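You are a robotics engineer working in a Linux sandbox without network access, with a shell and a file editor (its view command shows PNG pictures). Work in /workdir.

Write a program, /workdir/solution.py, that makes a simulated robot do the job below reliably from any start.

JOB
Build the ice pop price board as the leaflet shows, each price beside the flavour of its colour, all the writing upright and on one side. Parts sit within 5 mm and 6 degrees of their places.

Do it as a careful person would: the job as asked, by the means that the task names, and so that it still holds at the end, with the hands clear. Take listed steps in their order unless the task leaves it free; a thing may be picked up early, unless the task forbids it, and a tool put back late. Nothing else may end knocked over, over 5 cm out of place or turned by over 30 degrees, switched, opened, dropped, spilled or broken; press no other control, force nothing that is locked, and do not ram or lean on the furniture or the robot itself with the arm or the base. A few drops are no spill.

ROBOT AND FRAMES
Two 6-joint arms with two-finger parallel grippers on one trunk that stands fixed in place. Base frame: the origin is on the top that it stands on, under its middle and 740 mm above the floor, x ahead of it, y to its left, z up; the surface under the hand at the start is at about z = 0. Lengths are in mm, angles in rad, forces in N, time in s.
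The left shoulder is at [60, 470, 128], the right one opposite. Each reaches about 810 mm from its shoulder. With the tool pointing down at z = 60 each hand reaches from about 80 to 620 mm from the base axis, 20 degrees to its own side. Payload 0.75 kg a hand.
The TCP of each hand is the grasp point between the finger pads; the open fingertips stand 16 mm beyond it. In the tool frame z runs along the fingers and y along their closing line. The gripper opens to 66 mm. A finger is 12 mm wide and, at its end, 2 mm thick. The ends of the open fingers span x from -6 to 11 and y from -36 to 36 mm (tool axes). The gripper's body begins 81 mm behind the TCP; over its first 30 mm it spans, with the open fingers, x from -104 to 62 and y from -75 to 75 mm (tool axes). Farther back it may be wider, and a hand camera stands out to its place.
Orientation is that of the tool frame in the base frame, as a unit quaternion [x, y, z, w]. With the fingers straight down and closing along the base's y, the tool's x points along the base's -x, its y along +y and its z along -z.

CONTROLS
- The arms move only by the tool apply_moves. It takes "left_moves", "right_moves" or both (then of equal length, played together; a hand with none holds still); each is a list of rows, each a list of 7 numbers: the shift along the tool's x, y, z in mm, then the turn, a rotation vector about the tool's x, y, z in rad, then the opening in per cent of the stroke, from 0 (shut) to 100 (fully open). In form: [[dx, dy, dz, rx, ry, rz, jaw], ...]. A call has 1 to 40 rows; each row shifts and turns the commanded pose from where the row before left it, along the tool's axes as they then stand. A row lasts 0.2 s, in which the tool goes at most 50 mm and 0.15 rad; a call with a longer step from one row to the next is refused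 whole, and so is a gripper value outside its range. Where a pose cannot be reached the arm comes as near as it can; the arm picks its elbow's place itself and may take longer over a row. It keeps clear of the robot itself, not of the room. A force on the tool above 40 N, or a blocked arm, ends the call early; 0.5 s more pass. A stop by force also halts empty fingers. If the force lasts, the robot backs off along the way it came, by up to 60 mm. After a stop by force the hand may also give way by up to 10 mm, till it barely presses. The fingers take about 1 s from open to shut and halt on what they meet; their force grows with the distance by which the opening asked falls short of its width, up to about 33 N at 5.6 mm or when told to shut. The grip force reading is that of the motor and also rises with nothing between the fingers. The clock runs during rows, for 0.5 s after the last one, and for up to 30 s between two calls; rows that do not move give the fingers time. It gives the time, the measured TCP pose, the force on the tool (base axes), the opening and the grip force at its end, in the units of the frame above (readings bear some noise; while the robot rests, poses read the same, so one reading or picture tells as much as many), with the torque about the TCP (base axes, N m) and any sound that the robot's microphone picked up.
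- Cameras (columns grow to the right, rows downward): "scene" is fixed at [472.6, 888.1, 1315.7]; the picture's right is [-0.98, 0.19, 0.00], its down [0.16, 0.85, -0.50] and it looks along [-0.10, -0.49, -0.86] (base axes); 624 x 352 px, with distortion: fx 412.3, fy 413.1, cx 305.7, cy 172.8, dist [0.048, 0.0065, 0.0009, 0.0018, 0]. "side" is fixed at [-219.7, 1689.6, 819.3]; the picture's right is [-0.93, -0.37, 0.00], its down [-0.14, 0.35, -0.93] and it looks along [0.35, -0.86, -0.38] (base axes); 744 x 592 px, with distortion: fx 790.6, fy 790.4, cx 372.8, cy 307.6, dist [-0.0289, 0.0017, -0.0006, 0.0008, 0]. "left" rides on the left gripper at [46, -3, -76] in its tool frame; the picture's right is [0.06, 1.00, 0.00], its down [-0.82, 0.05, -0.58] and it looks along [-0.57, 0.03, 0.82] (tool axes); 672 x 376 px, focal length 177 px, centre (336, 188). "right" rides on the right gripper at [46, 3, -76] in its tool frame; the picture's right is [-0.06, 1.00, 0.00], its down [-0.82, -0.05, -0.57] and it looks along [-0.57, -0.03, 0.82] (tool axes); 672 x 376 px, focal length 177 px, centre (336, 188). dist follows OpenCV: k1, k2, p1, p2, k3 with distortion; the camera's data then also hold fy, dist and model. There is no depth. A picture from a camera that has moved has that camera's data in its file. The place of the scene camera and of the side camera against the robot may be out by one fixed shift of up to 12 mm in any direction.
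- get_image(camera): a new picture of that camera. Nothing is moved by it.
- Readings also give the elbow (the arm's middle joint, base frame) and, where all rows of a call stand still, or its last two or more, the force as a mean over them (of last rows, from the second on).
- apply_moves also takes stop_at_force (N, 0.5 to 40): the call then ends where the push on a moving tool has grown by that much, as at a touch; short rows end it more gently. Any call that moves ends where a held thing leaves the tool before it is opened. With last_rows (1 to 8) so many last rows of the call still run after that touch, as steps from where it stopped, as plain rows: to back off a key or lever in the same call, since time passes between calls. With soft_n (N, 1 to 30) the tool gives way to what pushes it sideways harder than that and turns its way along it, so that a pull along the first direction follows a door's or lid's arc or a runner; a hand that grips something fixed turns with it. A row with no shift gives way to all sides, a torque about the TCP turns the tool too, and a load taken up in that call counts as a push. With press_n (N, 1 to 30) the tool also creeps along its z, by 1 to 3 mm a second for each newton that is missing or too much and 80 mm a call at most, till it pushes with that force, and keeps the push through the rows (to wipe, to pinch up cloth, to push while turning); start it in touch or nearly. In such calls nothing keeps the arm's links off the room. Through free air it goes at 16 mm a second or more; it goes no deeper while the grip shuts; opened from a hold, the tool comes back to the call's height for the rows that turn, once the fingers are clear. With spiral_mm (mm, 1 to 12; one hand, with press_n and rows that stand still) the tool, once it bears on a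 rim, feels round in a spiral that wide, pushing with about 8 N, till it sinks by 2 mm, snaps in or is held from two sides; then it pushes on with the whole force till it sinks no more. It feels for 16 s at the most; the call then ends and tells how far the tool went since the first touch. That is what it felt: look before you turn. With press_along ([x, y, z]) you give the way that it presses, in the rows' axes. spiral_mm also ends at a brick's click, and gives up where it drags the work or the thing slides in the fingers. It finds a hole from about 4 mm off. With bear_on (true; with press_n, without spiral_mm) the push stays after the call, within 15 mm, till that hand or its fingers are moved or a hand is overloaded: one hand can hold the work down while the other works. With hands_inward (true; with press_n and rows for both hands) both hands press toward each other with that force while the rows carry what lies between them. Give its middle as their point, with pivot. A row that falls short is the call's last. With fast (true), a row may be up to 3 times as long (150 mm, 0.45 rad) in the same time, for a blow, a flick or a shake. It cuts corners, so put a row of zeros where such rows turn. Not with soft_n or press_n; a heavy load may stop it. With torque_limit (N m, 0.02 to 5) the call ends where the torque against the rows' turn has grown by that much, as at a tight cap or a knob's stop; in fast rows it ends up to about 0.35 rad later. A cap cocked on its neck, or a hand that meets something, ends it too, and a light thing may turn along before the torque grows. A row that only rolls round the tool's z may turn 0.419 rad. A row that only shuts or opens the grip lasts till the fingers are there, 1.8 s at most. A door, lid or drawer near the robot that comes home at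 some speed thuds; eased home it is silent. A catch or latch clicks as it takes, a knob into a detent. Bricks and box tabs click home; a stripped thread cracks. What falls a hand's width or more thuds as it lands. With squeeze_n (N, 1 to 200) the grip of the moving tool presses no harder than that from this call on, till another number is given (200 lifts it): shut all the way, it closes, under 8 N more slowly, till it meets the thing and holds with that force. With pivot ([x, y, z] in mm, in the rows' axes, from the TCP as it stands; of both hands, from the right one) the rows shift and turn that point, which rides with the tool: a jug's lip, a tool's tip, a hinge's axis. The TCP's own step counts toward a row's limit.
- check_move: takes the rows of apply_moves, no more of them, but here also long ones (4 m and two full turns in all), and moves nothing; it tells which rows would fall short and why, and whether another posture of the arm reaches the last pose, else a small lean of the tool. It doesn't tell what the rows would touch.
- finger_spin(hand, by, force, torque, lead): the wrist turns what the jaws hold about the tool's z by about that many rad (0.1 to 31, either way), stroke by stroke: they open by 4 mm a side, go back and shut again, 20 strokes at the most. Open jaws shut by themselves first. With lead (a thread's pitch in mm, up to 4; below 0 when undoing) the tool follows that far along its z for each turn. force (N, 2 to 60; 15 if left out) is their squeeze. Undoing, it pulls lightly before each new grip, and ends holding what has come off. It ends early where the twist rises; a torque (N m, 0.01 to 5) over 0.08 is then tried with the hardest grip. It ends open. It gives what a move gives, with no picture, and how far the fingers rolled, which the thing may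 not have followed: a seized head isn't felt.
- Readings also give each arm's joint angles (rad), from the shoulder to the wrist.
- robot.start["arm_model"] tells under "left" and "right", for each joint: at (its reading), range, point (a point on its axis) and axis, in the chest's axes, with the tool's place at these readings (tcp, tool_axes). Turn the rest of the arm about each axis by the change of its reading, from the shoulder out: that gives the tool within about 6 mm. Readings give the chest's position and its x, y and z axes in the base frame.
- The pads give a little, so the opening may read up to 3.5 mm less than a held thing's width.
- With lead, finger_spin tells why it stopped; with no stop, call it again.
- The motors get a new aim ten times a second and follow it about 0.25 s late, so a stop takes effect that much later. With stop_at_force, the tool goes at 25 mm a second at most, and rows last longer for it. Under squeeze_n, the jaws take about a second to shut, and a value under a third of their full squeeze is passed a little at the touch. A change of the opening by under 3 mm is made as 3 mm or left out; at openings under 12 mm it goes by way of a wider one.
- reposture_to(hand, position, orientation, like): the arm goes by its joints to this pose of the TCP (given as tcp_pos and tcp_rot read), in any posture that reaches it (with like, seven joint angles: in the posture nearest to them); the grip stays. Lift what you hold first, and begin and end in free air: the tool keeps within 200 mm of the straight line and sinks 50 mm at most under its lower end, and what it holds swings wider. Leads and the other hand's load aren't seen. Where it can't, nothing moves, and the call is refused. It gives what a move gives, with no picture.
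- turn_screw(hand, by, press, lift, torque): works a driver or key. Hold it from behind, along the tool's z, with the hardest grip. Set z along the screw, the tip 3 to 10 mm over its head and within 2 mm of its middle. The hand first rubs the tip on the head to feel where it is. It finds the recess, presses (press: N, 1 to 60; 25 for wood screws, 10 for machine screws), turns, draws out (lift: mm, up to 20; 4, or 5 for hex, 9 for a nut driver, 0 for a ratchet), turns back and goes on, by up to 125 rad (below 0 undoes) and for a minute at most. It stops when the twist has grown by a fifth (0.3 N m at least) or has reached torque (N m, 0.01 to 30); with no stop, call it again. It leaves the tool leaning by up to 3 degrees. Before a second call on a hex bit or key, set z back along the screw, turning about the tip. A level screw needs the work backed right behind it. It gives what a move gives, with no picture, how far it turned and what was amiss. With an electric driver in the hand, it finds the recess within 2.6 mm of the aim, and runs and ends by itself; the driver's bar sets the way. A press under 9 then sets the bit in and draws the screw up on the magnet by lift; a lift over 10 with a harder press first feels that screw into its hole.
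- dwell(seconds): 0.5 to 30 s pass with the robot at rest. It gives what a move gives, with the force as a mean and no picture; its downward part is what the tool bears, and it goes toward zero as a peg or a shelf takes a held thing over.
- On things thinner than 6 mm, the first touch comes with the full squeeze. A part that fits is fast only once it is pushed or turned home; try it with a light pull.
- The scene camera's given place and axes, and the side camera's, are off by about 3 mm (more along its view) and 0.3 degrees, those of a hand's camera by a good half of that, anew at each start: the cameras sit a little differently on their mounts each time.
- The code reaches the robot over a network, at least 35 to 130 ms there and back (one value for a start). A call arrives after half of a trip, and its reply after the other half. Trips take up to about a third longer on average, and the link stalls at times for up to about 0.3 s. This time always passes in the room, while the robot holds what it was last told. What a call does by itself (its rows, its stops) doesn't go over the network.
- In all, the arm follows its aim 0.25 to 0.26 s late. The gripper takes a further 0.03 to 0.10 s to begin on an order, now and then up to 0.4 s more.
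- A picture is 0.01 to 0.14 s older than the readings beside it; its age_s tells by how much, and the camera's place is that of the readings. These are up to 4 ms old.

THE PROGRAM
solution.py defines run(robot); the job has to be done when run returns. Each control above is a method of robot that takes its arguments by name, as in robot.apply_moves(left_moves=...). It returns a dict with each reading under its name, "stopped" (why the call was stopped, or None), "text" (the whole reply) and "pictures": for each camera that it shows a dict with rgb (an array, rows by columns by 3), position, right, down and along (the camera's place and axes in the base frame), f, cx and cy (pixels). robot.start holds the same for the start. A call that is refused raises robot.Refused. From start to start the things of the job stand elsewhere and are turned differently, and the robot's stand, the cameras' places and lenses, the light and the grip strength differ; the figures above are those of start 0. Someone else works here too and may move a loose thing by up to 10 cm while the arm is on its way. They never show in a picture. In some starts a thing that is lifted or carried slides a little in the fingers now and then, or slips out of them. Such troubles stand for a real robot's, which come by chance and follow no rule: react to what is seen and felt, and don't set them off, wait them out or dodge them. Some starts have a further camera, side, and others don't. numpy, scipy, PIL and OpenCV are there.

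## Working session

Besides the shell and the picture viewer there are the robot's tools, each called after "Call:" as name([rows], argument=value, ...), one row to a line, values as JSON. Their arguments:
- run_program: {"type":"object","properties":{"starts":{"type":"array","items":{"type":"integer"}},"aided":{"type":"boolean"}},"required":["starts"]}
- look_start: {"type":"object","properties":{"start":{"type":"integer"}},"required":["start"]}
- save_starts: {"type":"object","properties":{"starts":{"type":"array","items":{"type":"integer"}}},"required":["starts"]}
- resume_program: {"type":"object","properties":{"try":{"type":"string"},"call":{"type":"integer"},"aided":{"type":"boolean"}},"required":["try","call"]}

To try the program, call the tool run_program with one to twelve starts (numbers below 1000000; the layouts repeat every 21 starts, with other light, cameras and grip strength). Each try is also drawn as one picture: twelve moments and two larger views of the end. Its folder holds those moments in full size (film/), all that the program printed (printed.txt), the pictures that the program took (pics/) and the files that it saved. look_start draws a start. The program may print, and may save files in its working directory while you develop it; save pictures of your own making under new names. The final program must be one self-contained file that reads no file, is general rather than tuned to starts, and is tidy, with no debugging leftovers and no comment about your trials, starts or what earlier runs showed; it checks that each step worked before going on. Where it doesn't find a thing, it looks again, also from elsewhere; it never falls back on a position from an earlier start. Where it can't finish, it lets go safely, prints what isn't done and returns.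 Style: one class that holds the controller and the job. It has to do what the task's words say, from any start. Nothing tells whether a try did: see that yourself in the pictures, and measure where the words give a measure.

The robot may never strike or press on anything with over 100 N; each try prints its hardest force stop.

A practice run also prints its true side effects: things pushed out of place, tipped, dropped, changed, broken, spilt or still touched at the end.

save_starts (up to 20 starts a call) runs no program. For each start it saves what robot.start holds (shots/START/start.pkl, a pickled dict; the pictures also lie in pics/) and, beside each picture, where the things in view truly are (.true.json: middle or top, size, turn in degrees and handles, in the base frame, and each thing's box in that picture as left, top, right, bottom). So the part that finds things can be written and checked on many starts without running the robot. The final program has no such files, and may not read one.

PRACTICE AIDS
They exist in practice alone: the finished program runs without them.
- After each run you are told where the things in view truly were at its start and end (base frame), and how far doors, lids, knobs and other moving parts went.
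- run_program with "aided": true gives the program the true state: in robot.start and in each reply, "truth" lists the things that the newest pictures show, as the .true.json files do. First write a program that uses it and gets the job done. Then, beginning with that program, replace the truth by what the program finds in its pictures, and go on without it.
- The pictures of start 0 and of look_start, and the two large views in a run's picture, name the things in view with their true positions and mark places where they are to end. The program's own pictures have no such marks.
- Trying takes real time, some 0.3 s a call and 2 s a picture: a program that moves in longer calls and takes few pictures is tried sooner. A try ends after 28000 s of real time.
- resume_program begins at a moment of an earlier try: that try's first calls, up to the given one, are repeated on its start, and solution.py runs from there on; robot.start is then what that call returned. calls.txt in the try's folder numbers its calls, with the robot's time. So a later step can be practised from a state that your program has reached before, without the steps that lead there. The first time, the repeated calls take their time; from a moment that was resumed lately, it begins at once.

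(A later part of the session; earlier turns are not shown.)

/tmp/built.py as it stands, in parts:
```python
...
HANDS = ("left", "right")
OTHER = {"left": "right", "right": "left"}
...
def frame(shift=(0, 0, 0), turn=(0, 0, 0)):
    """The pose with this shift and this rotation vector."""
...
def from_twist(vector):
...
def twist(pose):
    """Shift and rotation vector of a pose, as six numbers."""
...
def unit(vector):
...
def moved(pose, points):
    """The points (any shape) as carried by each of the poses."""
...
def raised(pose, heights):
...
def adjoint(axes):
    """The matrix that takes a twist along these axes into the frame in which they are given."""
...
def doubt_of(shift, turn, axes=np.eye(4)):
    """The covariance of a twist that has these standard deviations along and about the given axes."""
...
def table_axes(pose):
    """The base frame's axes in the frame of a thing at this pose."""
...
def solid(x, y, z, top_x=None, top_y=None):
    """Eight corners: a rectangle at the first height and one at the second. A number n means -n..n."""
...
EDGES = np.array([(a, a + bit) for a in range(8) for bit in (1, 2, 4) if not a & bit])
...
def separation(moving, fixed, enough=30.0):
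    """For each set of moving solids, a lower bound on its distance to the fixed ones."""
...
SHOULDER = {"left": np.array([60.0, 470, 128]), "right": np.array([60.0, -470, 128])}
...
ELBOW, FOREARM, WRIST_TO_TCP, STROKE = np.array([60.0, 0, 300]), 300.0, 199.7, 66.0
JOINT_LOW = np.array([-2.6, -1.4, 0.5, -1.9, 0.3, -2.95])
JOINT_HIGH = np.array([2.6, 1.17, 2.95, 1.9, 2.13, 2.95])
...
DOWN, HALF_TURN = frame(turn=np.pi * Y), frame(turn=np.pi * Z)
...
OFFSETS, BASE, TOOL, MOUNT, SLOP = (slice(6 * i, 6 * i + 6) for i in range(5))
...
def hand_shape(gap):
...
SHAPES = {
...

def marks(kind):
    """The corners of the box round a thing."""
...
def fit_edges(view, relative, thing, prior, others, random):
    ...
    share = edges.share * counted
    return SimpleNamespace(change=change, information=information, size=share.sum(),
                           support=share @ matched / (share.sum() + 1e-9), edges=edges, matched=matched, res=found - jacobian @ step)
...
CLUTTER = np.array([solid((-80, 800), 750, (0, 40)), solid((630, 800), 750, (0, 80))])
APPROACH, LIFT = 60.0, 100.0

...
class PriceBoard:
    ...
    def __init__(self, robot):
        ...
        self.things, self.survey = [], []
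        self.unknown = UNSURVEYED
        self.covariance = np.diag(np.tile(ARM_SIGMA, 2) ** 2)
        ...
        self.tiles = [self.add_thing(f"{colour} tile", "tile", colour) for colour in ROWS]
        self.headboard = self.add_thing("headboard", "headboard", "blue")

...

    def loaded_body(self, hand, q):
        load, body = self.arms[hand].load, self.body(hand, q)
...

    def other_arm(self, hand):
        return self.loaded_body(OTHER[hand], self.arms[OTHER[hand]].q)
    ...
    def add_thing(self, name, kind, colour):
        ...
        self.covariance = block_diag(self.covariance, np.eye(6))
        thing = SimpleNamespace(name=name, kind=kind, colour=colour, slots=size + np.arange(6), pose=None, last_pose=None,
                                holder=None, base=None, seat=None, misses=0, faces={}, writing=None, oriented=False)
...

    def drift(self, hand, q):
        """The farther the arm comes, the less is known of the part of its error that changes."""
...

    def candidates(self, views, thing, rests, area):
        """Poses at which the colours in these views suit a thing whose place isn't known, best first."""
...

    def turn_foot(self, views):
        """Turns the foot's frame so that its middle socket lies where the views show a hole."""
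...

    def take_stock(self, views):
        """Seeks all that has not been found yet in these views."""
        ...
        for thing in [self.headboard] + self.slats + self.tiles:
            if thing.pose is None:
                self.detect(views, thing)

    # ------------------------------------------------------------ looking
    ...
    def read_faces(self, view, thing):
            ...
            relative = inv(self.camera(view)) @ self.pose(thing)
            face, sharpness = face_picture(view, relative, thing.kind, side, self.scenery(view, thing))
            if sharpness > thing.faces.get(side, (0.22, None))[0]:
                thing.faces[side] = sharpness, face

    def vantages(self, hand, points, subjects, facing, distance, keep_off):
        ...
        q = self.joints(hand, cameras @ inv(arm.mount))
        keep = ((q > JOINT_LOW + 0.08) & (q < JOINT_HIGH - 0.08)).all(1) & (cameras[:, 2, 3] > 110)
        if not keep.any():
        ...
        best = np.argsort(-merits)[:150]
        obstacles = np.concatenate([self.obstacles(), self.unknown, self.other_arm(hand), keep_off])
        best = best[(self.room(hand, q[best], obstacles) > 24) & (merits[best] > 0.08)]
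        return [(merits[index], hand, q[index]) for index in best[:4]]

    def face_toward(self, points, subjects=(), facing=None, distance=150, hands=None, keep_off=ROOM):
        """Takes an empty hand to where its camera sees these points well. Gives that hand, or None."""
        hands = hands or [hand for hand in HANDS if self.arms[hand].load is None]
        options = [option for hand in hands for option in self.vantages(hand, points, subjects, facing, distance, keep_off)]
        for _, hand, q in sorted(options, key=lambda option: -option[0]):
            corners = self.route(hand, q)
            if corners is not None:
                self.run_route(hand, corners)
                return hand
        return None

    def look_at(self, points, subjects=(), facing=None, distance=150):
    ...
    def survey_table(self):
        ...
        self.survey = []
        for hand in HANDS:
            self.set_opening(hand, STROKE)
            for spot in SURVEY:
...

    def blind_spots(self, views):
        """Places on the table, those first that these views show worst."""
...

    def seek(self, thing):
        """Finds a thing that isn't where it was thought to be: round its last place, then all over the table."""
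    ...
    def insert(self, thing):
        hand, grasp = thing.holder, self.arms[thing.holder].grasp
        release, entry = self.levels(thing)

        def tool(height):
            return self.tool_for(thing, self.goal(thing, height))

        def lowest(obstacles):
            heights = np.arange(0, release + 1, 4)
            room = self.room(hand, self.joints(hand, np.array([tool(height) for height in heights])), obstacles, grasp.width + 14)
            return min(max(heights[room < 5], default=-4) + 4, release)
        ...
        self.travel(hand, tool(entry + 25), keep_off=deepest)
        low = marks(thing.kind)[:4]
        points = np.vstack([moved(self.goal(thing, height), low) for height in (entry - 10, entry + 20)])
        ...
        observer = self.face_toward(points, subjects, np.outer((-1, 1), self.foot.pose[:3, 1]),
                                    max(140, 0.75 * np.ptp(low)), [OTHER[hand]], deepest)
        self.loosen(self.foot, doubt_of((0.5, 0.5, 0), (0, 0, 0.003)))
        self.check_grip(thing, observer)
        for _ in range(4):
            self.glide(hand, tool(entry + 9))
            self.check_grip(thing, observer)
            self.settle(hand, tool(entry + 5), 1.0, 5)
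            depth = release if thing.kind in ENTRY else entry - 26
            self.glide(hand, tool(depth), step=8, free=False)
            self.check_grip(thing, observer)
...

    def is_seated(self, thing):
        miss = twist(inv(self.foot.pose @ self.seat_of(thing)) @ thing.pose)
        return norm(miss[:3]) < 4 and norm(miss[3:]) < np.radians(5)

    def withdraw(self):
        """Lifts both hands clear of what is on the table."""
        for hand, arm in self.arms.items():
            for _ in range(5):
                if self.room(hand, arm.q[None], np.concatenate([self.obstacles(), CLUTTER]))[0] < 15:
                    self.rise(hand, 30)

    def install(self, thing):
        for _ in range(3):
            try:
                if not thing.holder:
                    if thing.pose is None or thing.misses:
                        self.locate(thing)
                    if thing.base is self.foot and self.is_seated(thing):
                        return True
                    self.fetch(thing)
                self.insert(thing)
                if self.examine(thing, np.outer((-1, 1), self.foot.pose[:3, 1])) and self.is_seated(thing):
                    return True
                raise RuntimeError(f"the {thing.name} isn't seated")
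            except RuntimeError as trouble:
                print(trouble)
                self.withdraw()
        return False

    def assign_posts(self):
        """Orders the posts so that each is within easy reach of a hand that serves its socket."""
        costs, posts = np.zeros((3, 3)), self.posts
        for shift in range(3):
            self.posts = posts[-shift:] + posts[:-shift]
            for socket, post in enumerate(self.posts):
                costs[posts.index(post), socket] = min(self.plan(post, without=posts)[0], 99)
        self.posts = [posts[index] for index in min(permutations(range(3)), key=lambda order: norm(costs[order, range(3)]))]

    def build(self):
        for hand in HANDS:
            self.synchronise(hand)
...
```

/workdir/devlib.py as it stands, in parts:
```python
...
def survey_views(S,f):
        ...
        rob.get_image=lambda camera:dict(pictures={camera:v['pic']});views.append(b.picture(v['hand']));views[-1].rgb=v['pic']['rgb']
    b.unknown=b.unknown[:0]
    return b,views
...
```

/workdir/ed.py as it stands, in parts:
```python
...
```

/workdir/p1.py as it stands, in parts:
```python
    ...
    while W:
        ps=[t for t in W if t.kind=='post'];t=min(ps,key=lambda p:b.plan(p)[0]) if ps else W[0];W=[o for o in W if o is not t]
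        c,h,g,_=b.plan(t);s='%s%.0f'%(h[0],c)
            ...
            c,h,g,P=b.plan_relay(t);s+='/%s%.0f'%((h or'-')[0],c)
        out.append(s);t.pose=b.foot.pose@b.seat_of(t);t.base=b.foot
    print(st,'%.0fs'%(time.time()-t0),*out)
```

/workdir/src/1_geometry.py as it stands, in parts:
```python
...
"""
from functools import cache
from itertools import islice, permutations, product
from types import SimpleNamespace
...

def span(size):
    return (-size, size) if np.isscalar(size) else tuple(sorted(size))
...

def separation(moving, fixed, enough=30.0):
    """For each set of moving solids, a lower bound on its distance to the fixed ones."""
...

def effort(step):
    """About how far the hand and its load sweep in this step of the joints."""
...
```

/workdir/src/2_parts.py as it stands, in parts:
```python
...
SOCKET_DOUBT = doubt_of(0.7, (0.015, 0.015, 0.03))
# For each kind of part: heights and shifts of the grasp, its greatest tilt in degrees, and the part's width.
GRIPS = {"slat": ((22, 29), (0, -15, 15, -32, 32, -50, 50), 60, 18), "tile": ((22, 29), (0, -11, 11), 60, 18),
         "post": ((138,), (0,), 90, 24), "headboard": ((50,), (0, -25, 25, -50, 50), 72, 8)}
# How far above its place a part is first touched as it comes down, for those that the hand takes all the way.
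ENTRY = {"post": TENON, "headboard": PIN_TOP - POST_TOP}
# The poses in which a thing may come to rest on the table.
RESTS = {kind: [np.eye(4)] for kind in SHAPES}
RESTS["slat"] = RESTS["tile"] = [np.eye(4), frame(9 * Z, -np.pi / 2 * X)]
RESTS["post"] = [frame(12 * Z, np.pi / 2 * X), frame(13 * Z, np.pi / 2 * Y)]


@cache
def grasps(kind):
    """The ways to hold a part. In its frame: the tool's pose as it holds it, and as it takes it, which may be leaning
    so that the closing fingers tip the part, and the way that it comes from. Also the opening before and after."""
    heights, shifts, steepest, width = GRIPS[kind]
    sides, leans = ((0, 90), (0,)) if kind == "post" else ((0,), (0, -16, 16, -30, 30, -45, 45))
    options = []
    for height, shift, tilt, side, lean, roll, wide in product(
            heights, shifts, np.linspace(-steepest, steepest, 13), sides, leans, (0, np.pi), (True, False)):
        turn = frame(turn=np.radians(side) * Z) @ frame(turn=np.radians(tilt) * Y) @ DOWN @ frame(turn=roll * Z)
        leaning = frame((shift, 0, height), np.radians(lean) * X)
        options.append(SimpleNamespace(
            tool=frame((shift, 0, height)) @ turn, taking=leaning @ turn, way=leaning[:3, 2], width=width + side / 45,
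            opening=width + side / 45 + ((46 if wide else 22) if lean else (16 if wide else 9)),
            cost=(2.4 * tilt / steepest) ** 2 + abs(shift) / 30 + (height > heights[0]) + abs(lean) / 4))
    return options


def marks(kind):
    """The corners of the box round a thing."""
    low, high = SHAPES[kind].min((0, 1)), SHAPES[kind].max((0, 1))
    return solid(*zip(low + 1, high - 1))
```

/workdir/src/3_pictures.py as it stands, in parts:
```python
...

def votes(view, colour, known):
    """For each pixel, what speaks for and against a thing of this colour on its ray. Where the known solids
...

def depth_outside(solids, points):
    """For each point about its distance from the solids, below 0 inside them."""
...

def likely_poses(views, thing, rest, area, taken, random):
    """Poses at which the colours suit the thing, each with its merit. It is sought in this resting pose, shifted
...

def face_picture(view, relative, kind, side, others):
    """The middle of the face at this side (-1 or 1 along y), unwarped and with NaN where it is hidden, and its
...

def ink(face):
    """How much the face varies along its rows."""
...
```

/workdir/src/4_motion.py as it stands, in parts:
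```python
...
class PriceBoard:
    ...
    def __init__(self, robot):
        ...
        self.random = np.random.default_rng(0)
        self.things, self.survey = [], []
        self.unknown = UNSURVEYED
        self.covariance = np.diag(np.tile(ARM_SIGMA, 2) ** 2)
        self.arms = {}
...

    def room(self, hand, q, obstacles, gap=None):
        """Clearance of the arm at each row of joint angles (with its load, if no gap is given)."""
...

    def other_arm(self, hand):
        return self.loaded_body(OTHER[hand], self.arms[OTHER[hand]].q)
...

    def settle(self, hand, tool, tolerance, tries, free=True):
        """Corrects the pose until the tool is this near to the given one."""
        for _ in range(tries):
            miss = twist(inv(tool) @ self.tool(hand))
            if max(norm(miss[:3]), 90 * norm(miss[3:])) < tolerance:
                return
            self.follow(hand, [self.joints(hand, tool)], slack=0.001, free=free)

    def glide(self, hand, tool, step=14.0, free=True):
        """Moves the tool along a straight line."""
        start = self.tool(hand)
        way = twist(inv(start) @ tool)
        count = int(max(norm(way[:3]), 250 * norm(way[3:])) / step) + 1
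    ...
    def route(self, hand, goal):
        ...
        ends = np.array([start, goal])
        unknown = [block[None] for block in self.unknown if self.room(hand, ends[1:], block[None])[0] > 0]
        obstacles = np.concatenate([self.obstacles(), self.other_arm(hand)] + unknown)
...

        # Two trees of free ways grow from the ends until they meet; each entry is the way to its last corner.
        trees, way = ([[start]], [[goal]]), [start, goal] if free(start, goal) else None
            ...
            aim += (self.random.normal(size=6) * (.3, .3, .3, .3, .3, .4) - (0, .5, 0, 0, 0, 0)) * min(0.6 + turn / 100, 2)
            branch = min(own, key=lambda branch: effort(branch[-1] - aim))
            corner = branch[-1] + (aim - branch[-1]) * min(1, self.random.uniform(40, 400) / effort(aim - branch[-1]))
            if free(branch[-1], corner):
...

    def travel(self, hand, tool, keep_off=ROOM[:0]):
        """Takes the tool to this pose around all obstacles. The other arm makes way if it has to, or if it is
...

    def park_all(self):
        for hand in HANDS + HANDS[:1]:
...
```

```bash
cd /workdir && cat > c3.py <<'E'
from devlib import *
import collections,re
S=build();D=pickle.load(open('runs/011_start5/check.pkl','rb'))
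C=collections.Counter(re.sub(r'[\d.]+','N',r['text'])[:260] for q,r in D)
for k,v in C.most_common(8):print(v,k)
print(D[0][1].keys())
E
export OMP_NUM_THREADS=1 OPENBLAS_NUM_THREADS=1; python c3.py
```

```text
398 every row is in reach
47 right hand would fall short: row N (row N: the arm would meet the robot's body; short by N mm and N rad; no clear posture reaches the last pose from here)
18 right hand would fall short: row N (row N: the arm would meet the robot's body; short by N mm and N rad; no clear posture reaches the last pose from here; it does with the tool turned by [-N, N, -N] rad about the base axes)
10 right hand would fall short: row N (row N: the arm would meet the robot's body; short by N mm and N rad; no clear posture reaches the last pose from here; it does with the tool turned by [-N, N, N] rad about the base axes)
8 right hand would fall short: row N (row N: the arm would meet the robot's body; short by N mm and N rad; no clear posture reaches the last pose from here; it does with the tool turned by [-N, -N, N] rad about the base axes)
8 right hand would fall short: row N (row N: the arm would meet the robot's body; short by N mm and N rad; no clear posture reaches the last pose from here; it does with the tool turned by [N, N, N] rad about the base axes)
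7 right hand would fall short: row N (row N: the arm would meet the robot's body; short by N mm and N rad; no clear posture reaches the last pose from here; it does with the tool turned by [-N, -N, -N] rad about the base axes)
4 right hand would fall short: row N (row N: the arm would meet the robot's body; short by N mm and N rad; no clear posture reaches the last pose from here; it does with the tool turned by [N, N, -N] rad about the base axes)
dict_keys(['stopped', 'text', 'every row is in reach'])
```

```bash
cd /workdir && cat > c3.py <<'E'
from devlib import *
from mock import Mock
import collections,re
S=build();D=pickle.load(open('runs/011_start5/check.pkl','rb'));b=S.PriceBoard(Mock(S,5))
q=np.array([d[0] for d in D]);bad=np.array(['short' in d[1]['text'] for d in D]);short=np.array([float((re.findall(r'short by ([\d.]+)',d[1]['text'])or[0])[0]) for d in D])
B=b.body('right',q,66);up=S.link_poses('right',q)[0]
plate=S.separation(B[:,2:],S.ROBOT_STAND[6:7],200.);col=S.separation(B[:,2:],S.ROBOT_STAND[7:8],200.)
U=np.array([S.separation(B[i:i+1,4:],B[i,:2],200.)[0] for i in range(len(q))])
# distance of hand corners from the shoulder's vertical axis, below z=200
def axis_d(B):
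    P=np.concatenate([B[:,4:,S.EDGES[:,0]]*t+B[:,4:,S.EDGES[:,1]]*(1-t) for t in np.linspace(0,1,7)],2).reshape(len(B),-1,3)-S.SHOULDER['right']
    P[...,2]=np.maximum(P[...,2],0);return S.norm(P,axis=2).min(1)
A=axis_d(B)
for n,v in(('plate',plate),('col',col),('upper',U),('axis',A)):print(n,'bad',np.percentile(v[bad],[0,25,50,75,90,100]),'good',np.percentile(v[~bad],[0,5,10,25,50]))
i=np.nonzero(bad)[0];i=i[np.argsort(-np.minimum(col,plate)[i])][:14]
for k in i:print(plate[k].round(),col[k].round(),U[k].round(),A[k].round(),short[k],q[k])
E
export OMP_NUM_THREADS=1 OPENBLAS_NUM_THREADS=1; python c3.py
```

```text
plate bad [ 0.17 13.15 20.2  29.36 45.94 52.88] good [10.59 27.85 33.7  47.13 61.42]
col bad [ 0.12  7.54 15.6  24.77 31.37 43.84] good [ 0.   20.51 29.2  47.58 72.17]
upper bad [  3.62  39.69  47.89  58.56  67.12 104.95] good [ 23.42  52.34  64.72  81.11 107.41]
axis bad [ 42.89  70.09  80.71  88.88  96.1  112.09] good [ 54.26  86.42  95.11 115.56 139.71]
43.0 37.0 73.0 89.0 29.0 [ 1.71 -0.16  2.46 -0.16  1.5  -0.19]
45.0 35.0 72.0 97.0 8.0 [ 0.47 -0.45  2.78  1.08  0.4   1.64]
34.0 33.0 67.0 89.0 6.0 [ 0.04 -0.46  2.59  0.24  1.16 -2.24]
35.0 30.0 61.0 94.0 16.0 [ 1.78 -0.49  2.8  -0.8   0.79 -1.35]
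30.0 30.0 51.0 94.0 4.0 [ 1.09 -0.44  2.59 -0.16  1.15 -0.7 ]
27.0 27.0 53.0 85.0 5.0 [ 2.02 -0.42  2.8  -0.61  0.72 -1.43]
40.0 25.0 54.0 98.0 23.0 [ 0.34 -0.2   2.48  0.32  1.41  0.42]
45.0 25.0 48.0 82.0 34.0 [ 0.13 -0.18  2.52 -0.37  1.49 -0.38]
24.0 28.0 59.0 82.0 8.0 [-0.12 -0.46  2.63  0.24  1.1  -2.15]
24.0 30.0 72.0 110.0 8.0 [ 0.62 -0.32  2.8  -0.97  0.63 -1.21]
23.0 24.0 52.0 77.0 26.0 [ 0.15 -0.41  2.73 -0.3   0.89 -1.16]
22.0 25.0 59.0 99.0 3.0 [ 1.17 -0.22  2.62 -0.67  1.19  2.45]
28.0 22.0 45.0 82.0 12.0 [-0.92 -0.57  2.74  0.26  0.86 -1.16]
27.0 21.0 54.0 85.0 7.0 [ 0.34 -0.44  2.84 -0.78  0.7   1.8 ]
```

```bash
cd /workdir && grep -n "left the tool" -B6 -A12 runs/009_start14/log.txt | cut -c1-200
```

```text
69-  224 c104  PICK right post 1 0.0 0.0 138.0 | 119.3 -119.3 15.7 lean 0 open 42
70-  233 c107   pic 50 right ok 5 bad p2:0.47/32/0
71-  234 c108     mv r 3 z 206 miss 1.2 -1.9 -2.6 | 0.6 F 5 4 1
72-  235 c109     mv r 1 z 206 miss -0.2 0.2 -2.8 | 0.7 F 2 2 1
73-  236 c110     mv r 1 z 210 miss -0.1 -0.8 0.8 | 0.1 F 4 4 1
74-  238 c111     mv r 3 z 176 miss -0.5 -1.3 1.2 | 0.3 F 5 4 1
75:   !! call 113 stopped in row 7 (right hand): the held thing left the tool; the commanded pose is now the measured one None
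76-  241 c113   TROUBLE the post 1 has slipped out of the right hand
77-  241 c113  WITHDRAW
78-  241 c113  SEEK post 1
79-  244 c114     mv r 9 z 189 miss -0.2 0.7 6.0 | 1.0 F -6 0 -1
80-  244 c115   pic 51 right ok 6 bad bt:0.59/15/1
81-  252 c117   pic 52 right ok 3 bad p2:0.42/14/0
82-  256 c119   pic 53 left ok 5 bad
83-  262 c121   pic 54 right ok 1 bad foot:0.44/39/6
84-  262 c121   SURVEY_TABLE
85-  274 c124      mv l 7 z 296 miss -1.2 -3.3 -4.1 | 0.6 F -2 3 -3
86-  276 c126      mv l 4 z 288 miss -0.5 -1.2 -1.9 | 0.5 F 3 -3 3
87-  278 c128      mv l 6 z 311 miss 0.5 1.3 0.9 | 0.3 F -2 3 -2
```

```bash
cd /workdir && python sh.py 009_start14 51,52,53,54 0.55
```

```text
(no output)
```

View /workdir/v/g.png

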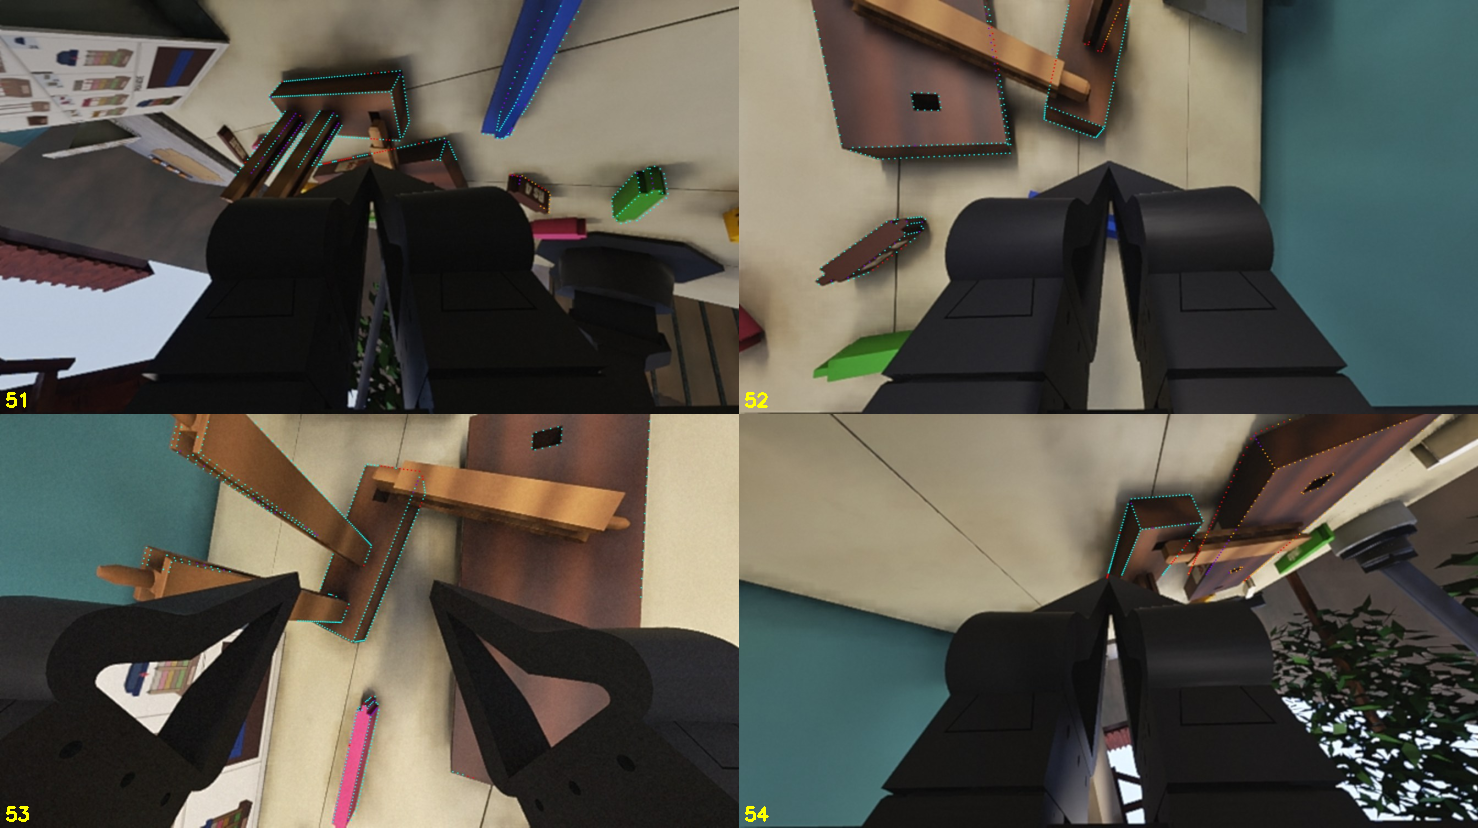

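```bash
cd /workdir && cp -r src src_009 && cat > /tmp/e1.py <<'E'
import sys; sys.path.insert(0,'/workdir')
from ed import *
sub(1,'from functools import cache\n','from functools import cache, partial\n')
sub(1,'''def span(size):''','''def upward(tools):
    """For each pose of a tool, the way that is nearest to straight up and has no part along its closing line."""
    return unit(Z - tools[..., :3, 1] * tools[..., 2:3, 1])


def span(size):''')
sub(1,'''def effort(step):''','''def spare(q):
    """How far the nearest joint is from its limit."""
    return np.minimum(q - JOINT_LOW, JOINT_HIGH - q).min(-1)


def effort(step):''')
between(2,'# For each kind of part: heights and shifts','def marks(kind)','''# How far above its place a part is first touched as it comes down, for those that the hand takes all the way.
ENTRY = {"post": TENON, "headboard": PIN_TOP - POST_TOP}
UPSIDE_DOWN, END_FOR_END = frame(ROW_HEIGHT * Z, np.pi * Y), frame(POST_TOP * Z, np.pi * Y)
QUARTER_TURN = frame(turn=np.pi / 2 * Z)

# The poses in which a thing may rest on the table, the one in which it stands there at first coming first.
RESTS = {kind: [np.eye(4)] for kind in SHAPES}
RESTS["slat"] = RESTS["tile"] = [np.eye(4), frame(9 * Z, -np.pi / 2 * X)]
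RESTS["headboard"] = [np.eye(4), frame(15 * Z, -np.pi / 2 * X), frame(18.9 * Z, -np.radians(101) * X)]
RESTS["post"] = [frame(12.5 * Z, np.pi / 2 * Y)]

# Families of grasps. Each has a frame with y along the closing line and z toward the hand, the x and z in that frame
# at which the fingers meet, the tool's tilts about the closing line in degrees, and the part's width.
GRIPS = {kind: [(frame(16 * Z, side * np.pi / 2 * X), shifts, ((6, 13), (10.5,))[side % 2], range(-60, 61, 10),
                 (18, 32)[side % 2]) for side in range(4)]
         for kind, shifts in (("slat", (0, -15, 15, -32, 32, -50, 50)), ("tile", (0, -11, 11, -19, 19)))}
GRIPS["post"] = [(frame(turn=side * np.pi / 2 * Z), (0, 8), (138, 100, 60, 25), range(0, 151, 15), (24, 26)[side % 2])
                 for side in range(4)]
GRIPS["headboard"] = [(np.eye(4), (0, -25, 25, -50, 50), (50,), range(-72, 73, 12), 8)]
GRIPS["headboard"] += [(frame(11 * Z, side * np.pi / 2 * X), (0, -25, 25), (23, 24), range(-40, 41, 10), 22) for side in (-1, 1)]
GRASP = np.dtype([("tool", float, (4, 4)), ("taking", float, (4, 4)), ("lean", float), ("width", float), ("opening", float),
                  ("upright", bool), ("cost", float)])


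@cache
def grasps(kind):
    """The ways to hold a part. In its frame: the tool's pose as it holds it, and as it takes it, which may be leaning
    so that the closing fingers tip the part. An upright grasp is one in which the part can be stood in its place."""
    options = []
    for family, (side, shifts, heights, tilts, width) in enumerate(GRIPS[kind]):
        leans = (0, -16, 16, -30, 30, -45, 45) if family == 0 and kind != "post" else (0,)
        for shift, height, tilt, lean, roll, wide in product(shifts, heights, tilts, leans, (0, np.pi), (True, False)):
            turn = frame(turn=np.radians(tilt) * Y) @ DOWN @ frame(turn=roll * Z)
            options.append((side @ frame((shift, 0, height)) @ turn, side @ frame((shift, 0, height), np.radians(lean) * X) @ turn,
                            lean, width, width + ((46 if wide else 22) if lean else (16 if wide else 9)),
                            family == 0 or kind == "post",
                            (tilt / 28) ** 2 + abs(shift) / 30 + heights.index(height) + abs(lean) / 4 + (not wide) / 10))
    return np.array(options, GRASP).view(np.recarray)


def priced(options, costs):
    """Those of the grasps that have a finite cost, with that cost, the cheapest first."""
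    options = options.copy()
    options.cost = costs
    return options[np.argsort(costs)[:np.isfinite(costs).sum()]]


''')
between(3,'def votes(view','def depth_outside','''def votes(view, colour, known, bare):
    """For each pixel: what speaks for and against a thing of this colour on its ray, and what speaks against one above
    the foot's top. Where the known solids show, nothing does; but the bare ones have another colour. All are given in
    the camera's frame."""
    def uncovered(solids):
        free = np.ones(view.image.shape[:2], np.uint8)
        for corners in solids[(solids[..., 2] > 5).all(1)]:
            cv2.fillConvexPoly(free, cv2.convexHull(np.rint(to_pixels(view, corners)).astype(np.int32)), 0)
        return cv2.erode(free, None)

    own, table = view.colours[colour] / 255, view.colours["table"] / 255
    free, level = uncovered(known), uncovered(bare)
    other = (1 - own) * (1 - table) * (view.colours["black"] == 0) * free
    return np.dstack([own * free, 2 * table + 0.4 * other * level, 1.5 * other * (1 - level)]).astype(np.float32)


def occupancy(views, points):
    """For each point, from 0 to 1, how well the views' votes agree that it lies in the sought thing."""
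    flat = points.reshape(-1, 3).astype(np.float32)
    padded = np.resize(flat, (len(flat) // 1000 + 1, 1000, 3))
    tally = np.zeros(padded.shape, np.float32)
    for view in views:
        seen = moved(inv(view.camera).astype(np.float32), padded)
        pixels = np.where(seen[..., 2:] > 10, to_pixels(view, seen), -9).clip(-9, 9999).astype(np.float32)
        tally += cv2.remap(view.votes, pixels, None, cv2.INTER_LINEAR)
    own, against, above = tally.reshape(-1, 3)[:len(flat)].T
    return (own / (own + against + above * (flat[:, 2] > FOOT_TOP) + 0.3)).reshape(points.shape[:-1])


''')
between(3,'def likely_poses','def face_picture','''def likely_poses(views, thing, rest, area, taken, random, loose=False):
    """Poses at which the colours suit the thing, each with its merit. It is sought in this resting pose, shifted over
    the area (two corners) and turned about the vertical, if loose also raised and tilted, but not in the taken solids."""
    inside, around = probes(thing, rest)
    middle = inside.mean(0)
    points = np.vstack([inside, around]) - middle

    def merit(poses):
        values = occupancy(views, moved(poses, points))
        return values[:, :len(inside)].mean(1) - 0.8 * values[:, len(inside):].mean(1)

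    spots = np.mgrid[area[0][0]:area[1][0]:6, area[0][1]:area[1][1]:6, 0:200 if loose else 1:8].reshape(3, -1).T + middle[2] * Z
    spots = random.permutation(spots[occupancy(views, spots) > 0.45])[:5000]
    if len(spots):
        spots = spots[depth_outside(taken, spots) > 6][:500 if loose else 250]
    if not len(spots):
        return []
    turns = np.arange(0, 2 * np.pi, 0.16)
    poses = frame(np.repeat(spots, len(turns), 0), np.outer(np.tile(turns, len(spots)), Z))
    poses = poses @ frame(turn=random.normal(size=(len(poses), 3)) * (0.2, 0.35, 0) * loose)
    scores, found = merit(poses), []
    while len(found) < 6 and scores.max() > 0.15:
        pose = poses[scores.argmax()]
        scores[norm(poses[:, :3, 3] - pose[:3, 3], axis=1) < 30] = 0
        for size in (1, 1, 0.6, 0.3, 0.15) * (1 + loose):
            steps = random.normal(size=(200, 6)) * size * (10, 10, 6 * loose, 0.15 * loose, 0.1 * loose, 0.1)
            merits = merit(pose @ from_twist(steps))
            pose = pose @ from_twist(steps[np.argsort(-merits)[:10]].mean(0))
        free = depth_outside(taken, moved(pose, inside - middle)) > -2
        found.append((merits.max() * (free.mean() > 0.8), pose @ frame(-middle) @ rest))
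    return [entry for entry in found if entry[0] > 0.3]


''')
sub(3,'''def ink(face):''','''def likeness(face, model):
    """How well the writing in a face agrees with that in another, from -1 to 1."""
    def pattern(picture):
        grey = norm(picture, axis=2)
        seen = np.isfinite(grey).astype(float)
        fine, coarse = (cv2.GaussianBlur(np.nan_to_num(grey), None, size) / (cv2.GaussianBlur(seen, None, size) + 1e-9)
                        for size in (0.8, 4))
        return (fine - coarse) * seen

    first, second = pattern(face), pattern(model)
    return max((np.roll(first, shift, (0, 1)) * second).sum() for shift in product((-1, 0, 1), range(-2, 3))) / (
        norm(first) * norm(second) + 1e-9)


def ink(face):''')

between(4,'    def room(self, hand','    def other_arm','''    def room(self, hand, q, *obstacles, gap=None):
        """Clearances of the arm (with its load, if no gap is given) at each row of joint angles: first from the robot
        itself, less what the robot keeps by itself, then from each set of obstacles."""
        body = self.loaded_body(hand, q) if gap is None else self.body(hand, q, gap)
        upper = inv(true_links(hand, q, self.arms[hand].errors)[0])[:, None]
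        folded = body[:, 4:] @ np.swapaxes(upper[..., :3, :3], -1, -2) + upper[..., None, :3, 3]
        own = np.minimum(separation(body[:, 1:], ROBOT_STAND, 50.0) - 15, separation(folded, UPPER_ARM_SHAPE))
        return np.array([own] + [separation(body[:, 1:], solids) for solids in obstacles])

''')
sub(1,'def separation(moving, fixed, enough=30.0)','def separation(moving, fixed, enough=36.0)')
between(4,'        unknown = [block[None] for block','        # Two trees of free ways','''        unknown = self.unknown[self.room(hand, goal[None], *self.unknown[:, None])[1:, 0] > 0]
        obstacles, margins = (self.obstacles(), self.other_arm(hand), unknown), np.array([[22], [22], [34], [22]])
        end_room = self.room(hand, ends, *obstacles)[:, None]
        if end_room[..., 1].min() < 0 or spare(goal) < -0.03:
            return None

        def free(a, b):
            q = np.linspace(a, b, int(effort(b - a) / 25) + 2)
            needed = np.minimum(margins, (end_room - 1 + 0.1 * effort(q[:, None] - ends)).min(2))
            return all((self.room(hand, q[i::3], *obstacles) >= needed[:, i::3]).all() for i in range(min(3, len(q))))

''')
sub(4,'''            branch = min(own, key=lambda branch: effort(branch[-1] - aim))
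''','''            aim = aim.clip(JOINT_LOW, JOINT_HIGH)
            branch = min(own, key=lambda branch: effort(branch[-1] - aim))
''')
between(4,'    def settle(self','    def glide','''    def settle(self, hand, tool, tolerance, tries, free=True):
        """Corrects the pose until the tool is this near to the given one, and tells how far off it stays."""
        def miss():
            way = twist(inv(tool) @ self.tool(hand))
            return max(norm(way[:3]), 90 * norm(way[3:]))

        for _ in range(tries):
            if miss() > tolerance:
                self.follow(hand, [self.joints(hand, tool)], slack=0.001, free=free)
        return miss()

''')
between(4,'    def travel(self','    def park_all','''    def go(self, hand, q):
        """Takes the arm to these joint angles round all obstacles, if there is a way."""
        corners = self.route(hand, q)
        if corners is not None:
            self.run_route(hand, corners)
        return corners is not None

    def travel(self, hand, tool, keep_off=ROOM[:0]):
        """Takes the tool to this pose. The other arm makes way if it has to, or if it is near the given solids."""
        crowded = len(keep_off) and separation(keep_off[None], self.other_arm(hand))[0] < 34
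        if crowded or not self.go(hand, self.joints(hand, tool)):
            self.park(OTHER[hand])
            if not self.go(hand, self.joints(hand, tool)):
                raise RuntimeError(f"no free way for the {hand} arm")

    def park(self, hand):
        home = self.joints(hand, stand_pose(hand, *HOME))
        if effort(home - self.arms[hand].q) > 30:
            self.go(hand, home)

''')
sub(4,'''        self.things, self.survey = [], []
''','''        self.things, self.survey = [], []
        self.attempt, self.failures = None, []
''')
E
python /tmp/e1.py
```

```text
(no output)
```

```bash
cd /workdir && cat > /tmp/e2.py <<'E'
import sys; sys.path.insert(0,'/workdir')
from ed import *
sub(2,'''("opening", float),
                  ("upright", bool), ("cost", float)])''','''("opening", float),
                  ("cost", float)])''')
sub(2,'''tip the part. An upright grasp is one in which the part can be stood in its place."""''','''tip the part."""''')
sub(2,'''                            family == 0 or kind == "post",
''','')
sub(2,'''def marks(kind):''','''def from_above(options):
    """Which of the grasps leave a part's underside free and hold it from its upper half."""
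    return (abs(options.tool[:, 2, 1]) < 0.5) & (options.tool[:, 2, 2] < 0.2)


def marks(kind):''')
sub(3,'''    return SimpleNamespace(change=change, information=information, size=share.sum(),''','''    return SimpleNamespace(change=change, information=information, size=share.sum(), tally=edges.share @ (matched - 0.5),''')
sub(4,'''        self.attempt, self.failures = None, []
''','''        self.attempt, self.failures = None, []
''')
sub(4,'''        unknown = self.unknown[self.room(hand, goal[None], *self.unknown[:, None])[1:, 0] > 0]
''','''        unknown = self.unknown()
        unknown = unknown[self.room(hand, goal[None], *unknown[:, None])[1:, 0] > 0]
''')
sub(4,'self.unknown = UNSURVEYED','self.clutter = UNSURVEYED')
sub(4,'''    def loaded_body(self''','''    def unknown(self):
        """Room that may be taken by things whose place isn't known."""
        lost = [thing.last_pose[:3, 3] * (1, 1, 0) for thing in self.things if thing.pose is None and thing.last_pose is not None]
        return np.array([*self.clutter] + [solid(130, 130, (0, 90)) + middle for middle in lost])

    def loaded_body(self''')
between(5,'    def candidates(self','    def turn_foot','''    def agreement(self, views, thing, count=None):
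        """The share of the thing's outline that is found in the views, or in the first so many that show it."""
        fits = list(islice(filter(None, (self.match(view, thing) for view in views)), count))
        return sum(fit.support * fit.size for fit in fits) / (sum(fit.size for fit in fits) + 10)

    def candidates(self, views, thing, area=TABLE_AREA, fallen=False):
        """Poses at which the colours in these views suit a thing whose place isn't known, best first, each with
        whether it is off the table."""
        bare = [other for other in (self.foot, self.block) if other.pose is not None and fallen and thing.colour != "brown"]
        bare_solids = np.concatenate([ROOM[:0]] + [moved(other.pose, BULK[other.kind]) for other in bare])
        for view in views:
            self.drift(view.hand, view.q[view.hand])
            view.camera = self.camera(view)
            view.votes = votes(view, thing.colour, *(moved(inv(view.camera), solids) for solids in (self.solids(bare), bare_solids)))
        ways = product(RESTS[thing.kind], (False, True)) if fallen else [(RESTS[thing.kind][0], False)]
        found = [(merit - 0.1 * loose, pose, loose) for rest, loose in ways
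                 for merit, pose in likely_poses(views, thing, rest, area, self.obstacles(), self.random, loose)]
        return [entry[1:] for entry in sorted(found, key=lambda entry: -entry[0])]

    def detect(self, views, thing, area=TABLE_AREA, fallen=False, seats=()):
        """Seeks the thing in these seats and by its colour, and takes the pose that its edges bear out best."""
        def suppose(pose, loose):
            tilt = 0.1 if loose else 0.001
            self.believe(thing, pose, doubt_of((7, 7, 4 if loose else 0.05 + 0.4 * fallen), (tilt, tilt, 0.08), table_axes(pose)))
            return sorted(views, key=lambda view: norm(view.camera[:3, 3] - pose[:3, 3]))

        best, best_score = None, 0.58
        for pose, loose in [(seat, False) for seat in seats] + self.candidates(views, thing, area, fallen):
            if fallen:
                saved = self.snapshot()
                self.absorb(suppose(pose, loose)[:5], thing)
                score, pose = self.agreement(views, thing) - 0.06 * loose, thing.pose
                self.revert(saved)
            else:
                score = self.agreement(suppose(pose, loose), thing, 5)
            if score > best_score:
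                best, best_score = (pose, loose), score
            if best_score > 0.85:
                break
        if best is not None and self.absorb(suppose(*best), thing) > 0.4:
            return True
        for member in [thing] + self.riders(thing):
            member.pose = None
        return False

    def calibrate(self, views):
        """Finds the foot, and from its edges in all the views the arms' errors."""
        start = best = self.snapshot()
        best_score = 0.5
        for first in views[::2] + views[1::2]:
            self.revert(start)
            for pose, _ in self.candidates([first], self.foot)[:1]:
                self.foot.pose, order = pose, [first] + [views[index] for index in self.random.permutation(len(views))]
                by_hand = [[view for view in order if view.hand == hand] for hand in (first.hand, OTHER[first.hand])]
                for _ in range(3):
                    self.covariance = start.covariance.copy()
                    pull = np.concatenate([-arm.errors / ARM_SIGMA ** 2 * (np.arange(30) < SLOP.start) for arm in self.arms.values()])
                    self.believe(self.foot, self.foot.pose, doubt_of((20, 20, 0.05), (0.001, 0.001, 0.08)))
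                    self.absorb(by_hand[0] + by_hand[1], self.foot)
                    self.correct(self.covariance[:, :len(pull)] @ pull)
                score = min(self.agreement(some, self.foot) for some in by_hand)
                if score > best_score:
                    best, best_score = self.snapshot(), score
            if best_score > 0.88:
                break
        self.revert(best)
        if best is not start:
            self.turn_foot(views)
        return best is not start

''')
sub(5,'''    def drift(self, hand, q):''','''    def snapshot(self):
        return SimpleNamespace(covariance=self.covariance.copy(), poses=[thing.pose for thing in self.things],
                               errors=[(arm.errors.copy(), arm.slop_at) for arm in self.arms.values()])

    def revert(self, snapshot):
        self.covariance = snapshot.covariance.copy()
        for thing, pose in zip(self.things, snapshot.poses):
            thing.pose = pose
        for arm, (errors, slop_at) in zip(self.arms.values(), snapshot.errors):
            arm.errors, arm.slop_at = errors.copy(), slop_at

    def drift(self, hand, q):''')
sub(5,'''    def take_stock(self''','''    def turn_post(self, views, post):
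        """Turns a fallen post's frame end for end and about its axis as the views bear out best."""
        start, trials = self.snapshot(), []
        for turn in (np.eye(4), QUARTER_TURN, END_FOR_END, END_FOR_END @ QUARTER_TURN):
            self.believe(post, post.pose @ turn, doubt_of((1.5, 1.5, 10), (0.02, 0.02, 0.1)))
            self.absorb(views, post)
            trials.append((sum(fit.tally for fit in filter(None, (self.match(view, post) for view in views))), self.snapshot()))
            self.revert(start)
        self.revert(max(trials, key=lambda trial: trial[0])[1])

    def take_stock(self''')
sub(5,'''            if thing.pose is None:
                self.detect(views, thing)
''','''            if thing.pose is None and thing.last_pose is None:
                self.detect(views, thing)
''')

sub(6,'''            face, sharpness = face_picture(view, relative, thing.kind, side, self.scenery(view, thing))
            if sharpness > thing.faces.get(side, (0.22, None))[0]:
                thing.faces[side] = sharpness, face
''','''            face, sharpness = face_picture(view, relative, thing.kind, side, self.scenery(view, thing))
            if sharpness > thing.faces.get(side, (0.3, None))[0]:
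                thing.faces[side] = sharpness, face
''')
sub(6,'''        keep = ((q > JOINT_LOW + 0.08) & (q < JOINT_HIGH - 0.08)).all(1) & (cameras[:, 2, 3] > 110)''','''        keep = (spare(q) > 0.08) & (cameras[:, 2, 3] > 110)''')
sub(6,'''        obstacles = np.concatenate([self.obstacles(), self.unknown, self.other_arm(hand), keep_off])
        best = best[(self.room(hand, q[best], obstacles) > 24) & (merits[best] > 0.08)]
''','''        obstacles = np.concatenate([self.obstacles(), self.unknown(), self.other_arm(hand), keep_off])
        best = best[(self.room(hand, q[best], obstacles).min(0) > 24) & (merits[best] > 0.08)]
''')
sub(6,'''        for _, hand, q in sorted(options, key=lambda option: -option[0]):
            corners = self.route(hand, q)
            if corners is not None:
                self.run_route(hand, corners)
                return hand
        return None
''','''        return next((hand for _, hand, q in sorted(options, key=lambda option: -option[0]) if self.go(hand, q)), None)
''')
sub(6,'''        hands = hands or [hand for hand in HANDS if self.arms[hand].load is None]
''','''        hands = self.free_hands()
''')
sub(6,'distance=150, hands=None, keep_off=ROOM):','distance=150, keep_off=ROOM):')
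sub(4,'''    def other_arm(self''','''    def free_hands(self):
        return [hand for hand in HANDS if self.arms[hand].load is None]

    def other_arm(self''')
between(6,'        for hand in HANDS:\n            self.set_opening(hand, STROKE)','    def blind_spots','''        for hand in self.free_hands():
            self.set_opening(hand, STROKE)
            for spot in SURVEY:
                if self.go(hand, self.joints(hand, frame(self.random.normal(size=3) * (4, 4, 0)) @ stand_pose(hand, *spot))):
                    self.survey.append(self.picture(hand))
            self.park(hand)
        self.take_stock(self.survey)
        if all(thing.pose is not None for thing in (self.foot, self.block, self.leaflet)):
            self.clutter = CLUTTER

''')
between(6,'    def seek(self',None,'''    def seats(self, thing):
        """Poses in the foot and the block into which the thing may have fallen."""
        seats = [self.foot.pose @ self.seat_of(thing)] if thing.kind in GRIPS else []
        if thing.kind == "post" and self.block.pose is not None:
            seats += [self.block.pose @ frame((x, 0, BLOCK_TOP)) for x in BLOCK_SOCKETS]
        return [seat for seat in seats if norm((seat - thing.last_pose)[:2, 3]) < 25]

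    def recognise(self, views, thing, area=TABLE_AREA):
        """Whether the thing is found in these views, and then also in a close look."""
        fallen = thing.last_pose is not None and thing.kind in GRIPS
        if views and self.detect(views, thing, area, fallen, self.seats(thing) if fallen else ()):
            if thing.kind == "post" and thing.pose[2, 2] < 0.99:
                ends = moved(thing.pose, solid(12, 12, (-TENON, PIN_TOP)))
                across = unit(np.cross(thing.pose[:3, 2], Z))
                close = [self.look_at(ends, [thing], unit(Z + side * across)) for side in (-1, 1)]
                self.turn_post(list(filter(None, close)) + views[:4], thing)
            if self.examine(thing):
                return True
        for member in [thing] + self.riders(thing):
            member.pose = None
        return False

    def seek(self, thing):
        """Finds a thing that isn't where it was thought to be: round its last place, then all over the table."""
        self.forget(thing)
        if thing.oriented and -1 in thing.faces:
            thing.writing = max(thing.faces[-1], thing.writing or (0, None), key=lambda face: face[0])
        thing.base, thing.faces, thing.oriented, views = None, {}, False, []
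        for hand in self.free_hands():
            self.set_opening(hand, STROKE)
        if thing.last_pose is not None:
            middle = moved(thing.last_pose, marks(thing.kind)).mean(0) * (1, 1, 0) + 20 * Z
            for size, sides in ((80, (X, Y, -X, -Y)), (150, (X + Y, Y - X, -X - Y, X - Y))):
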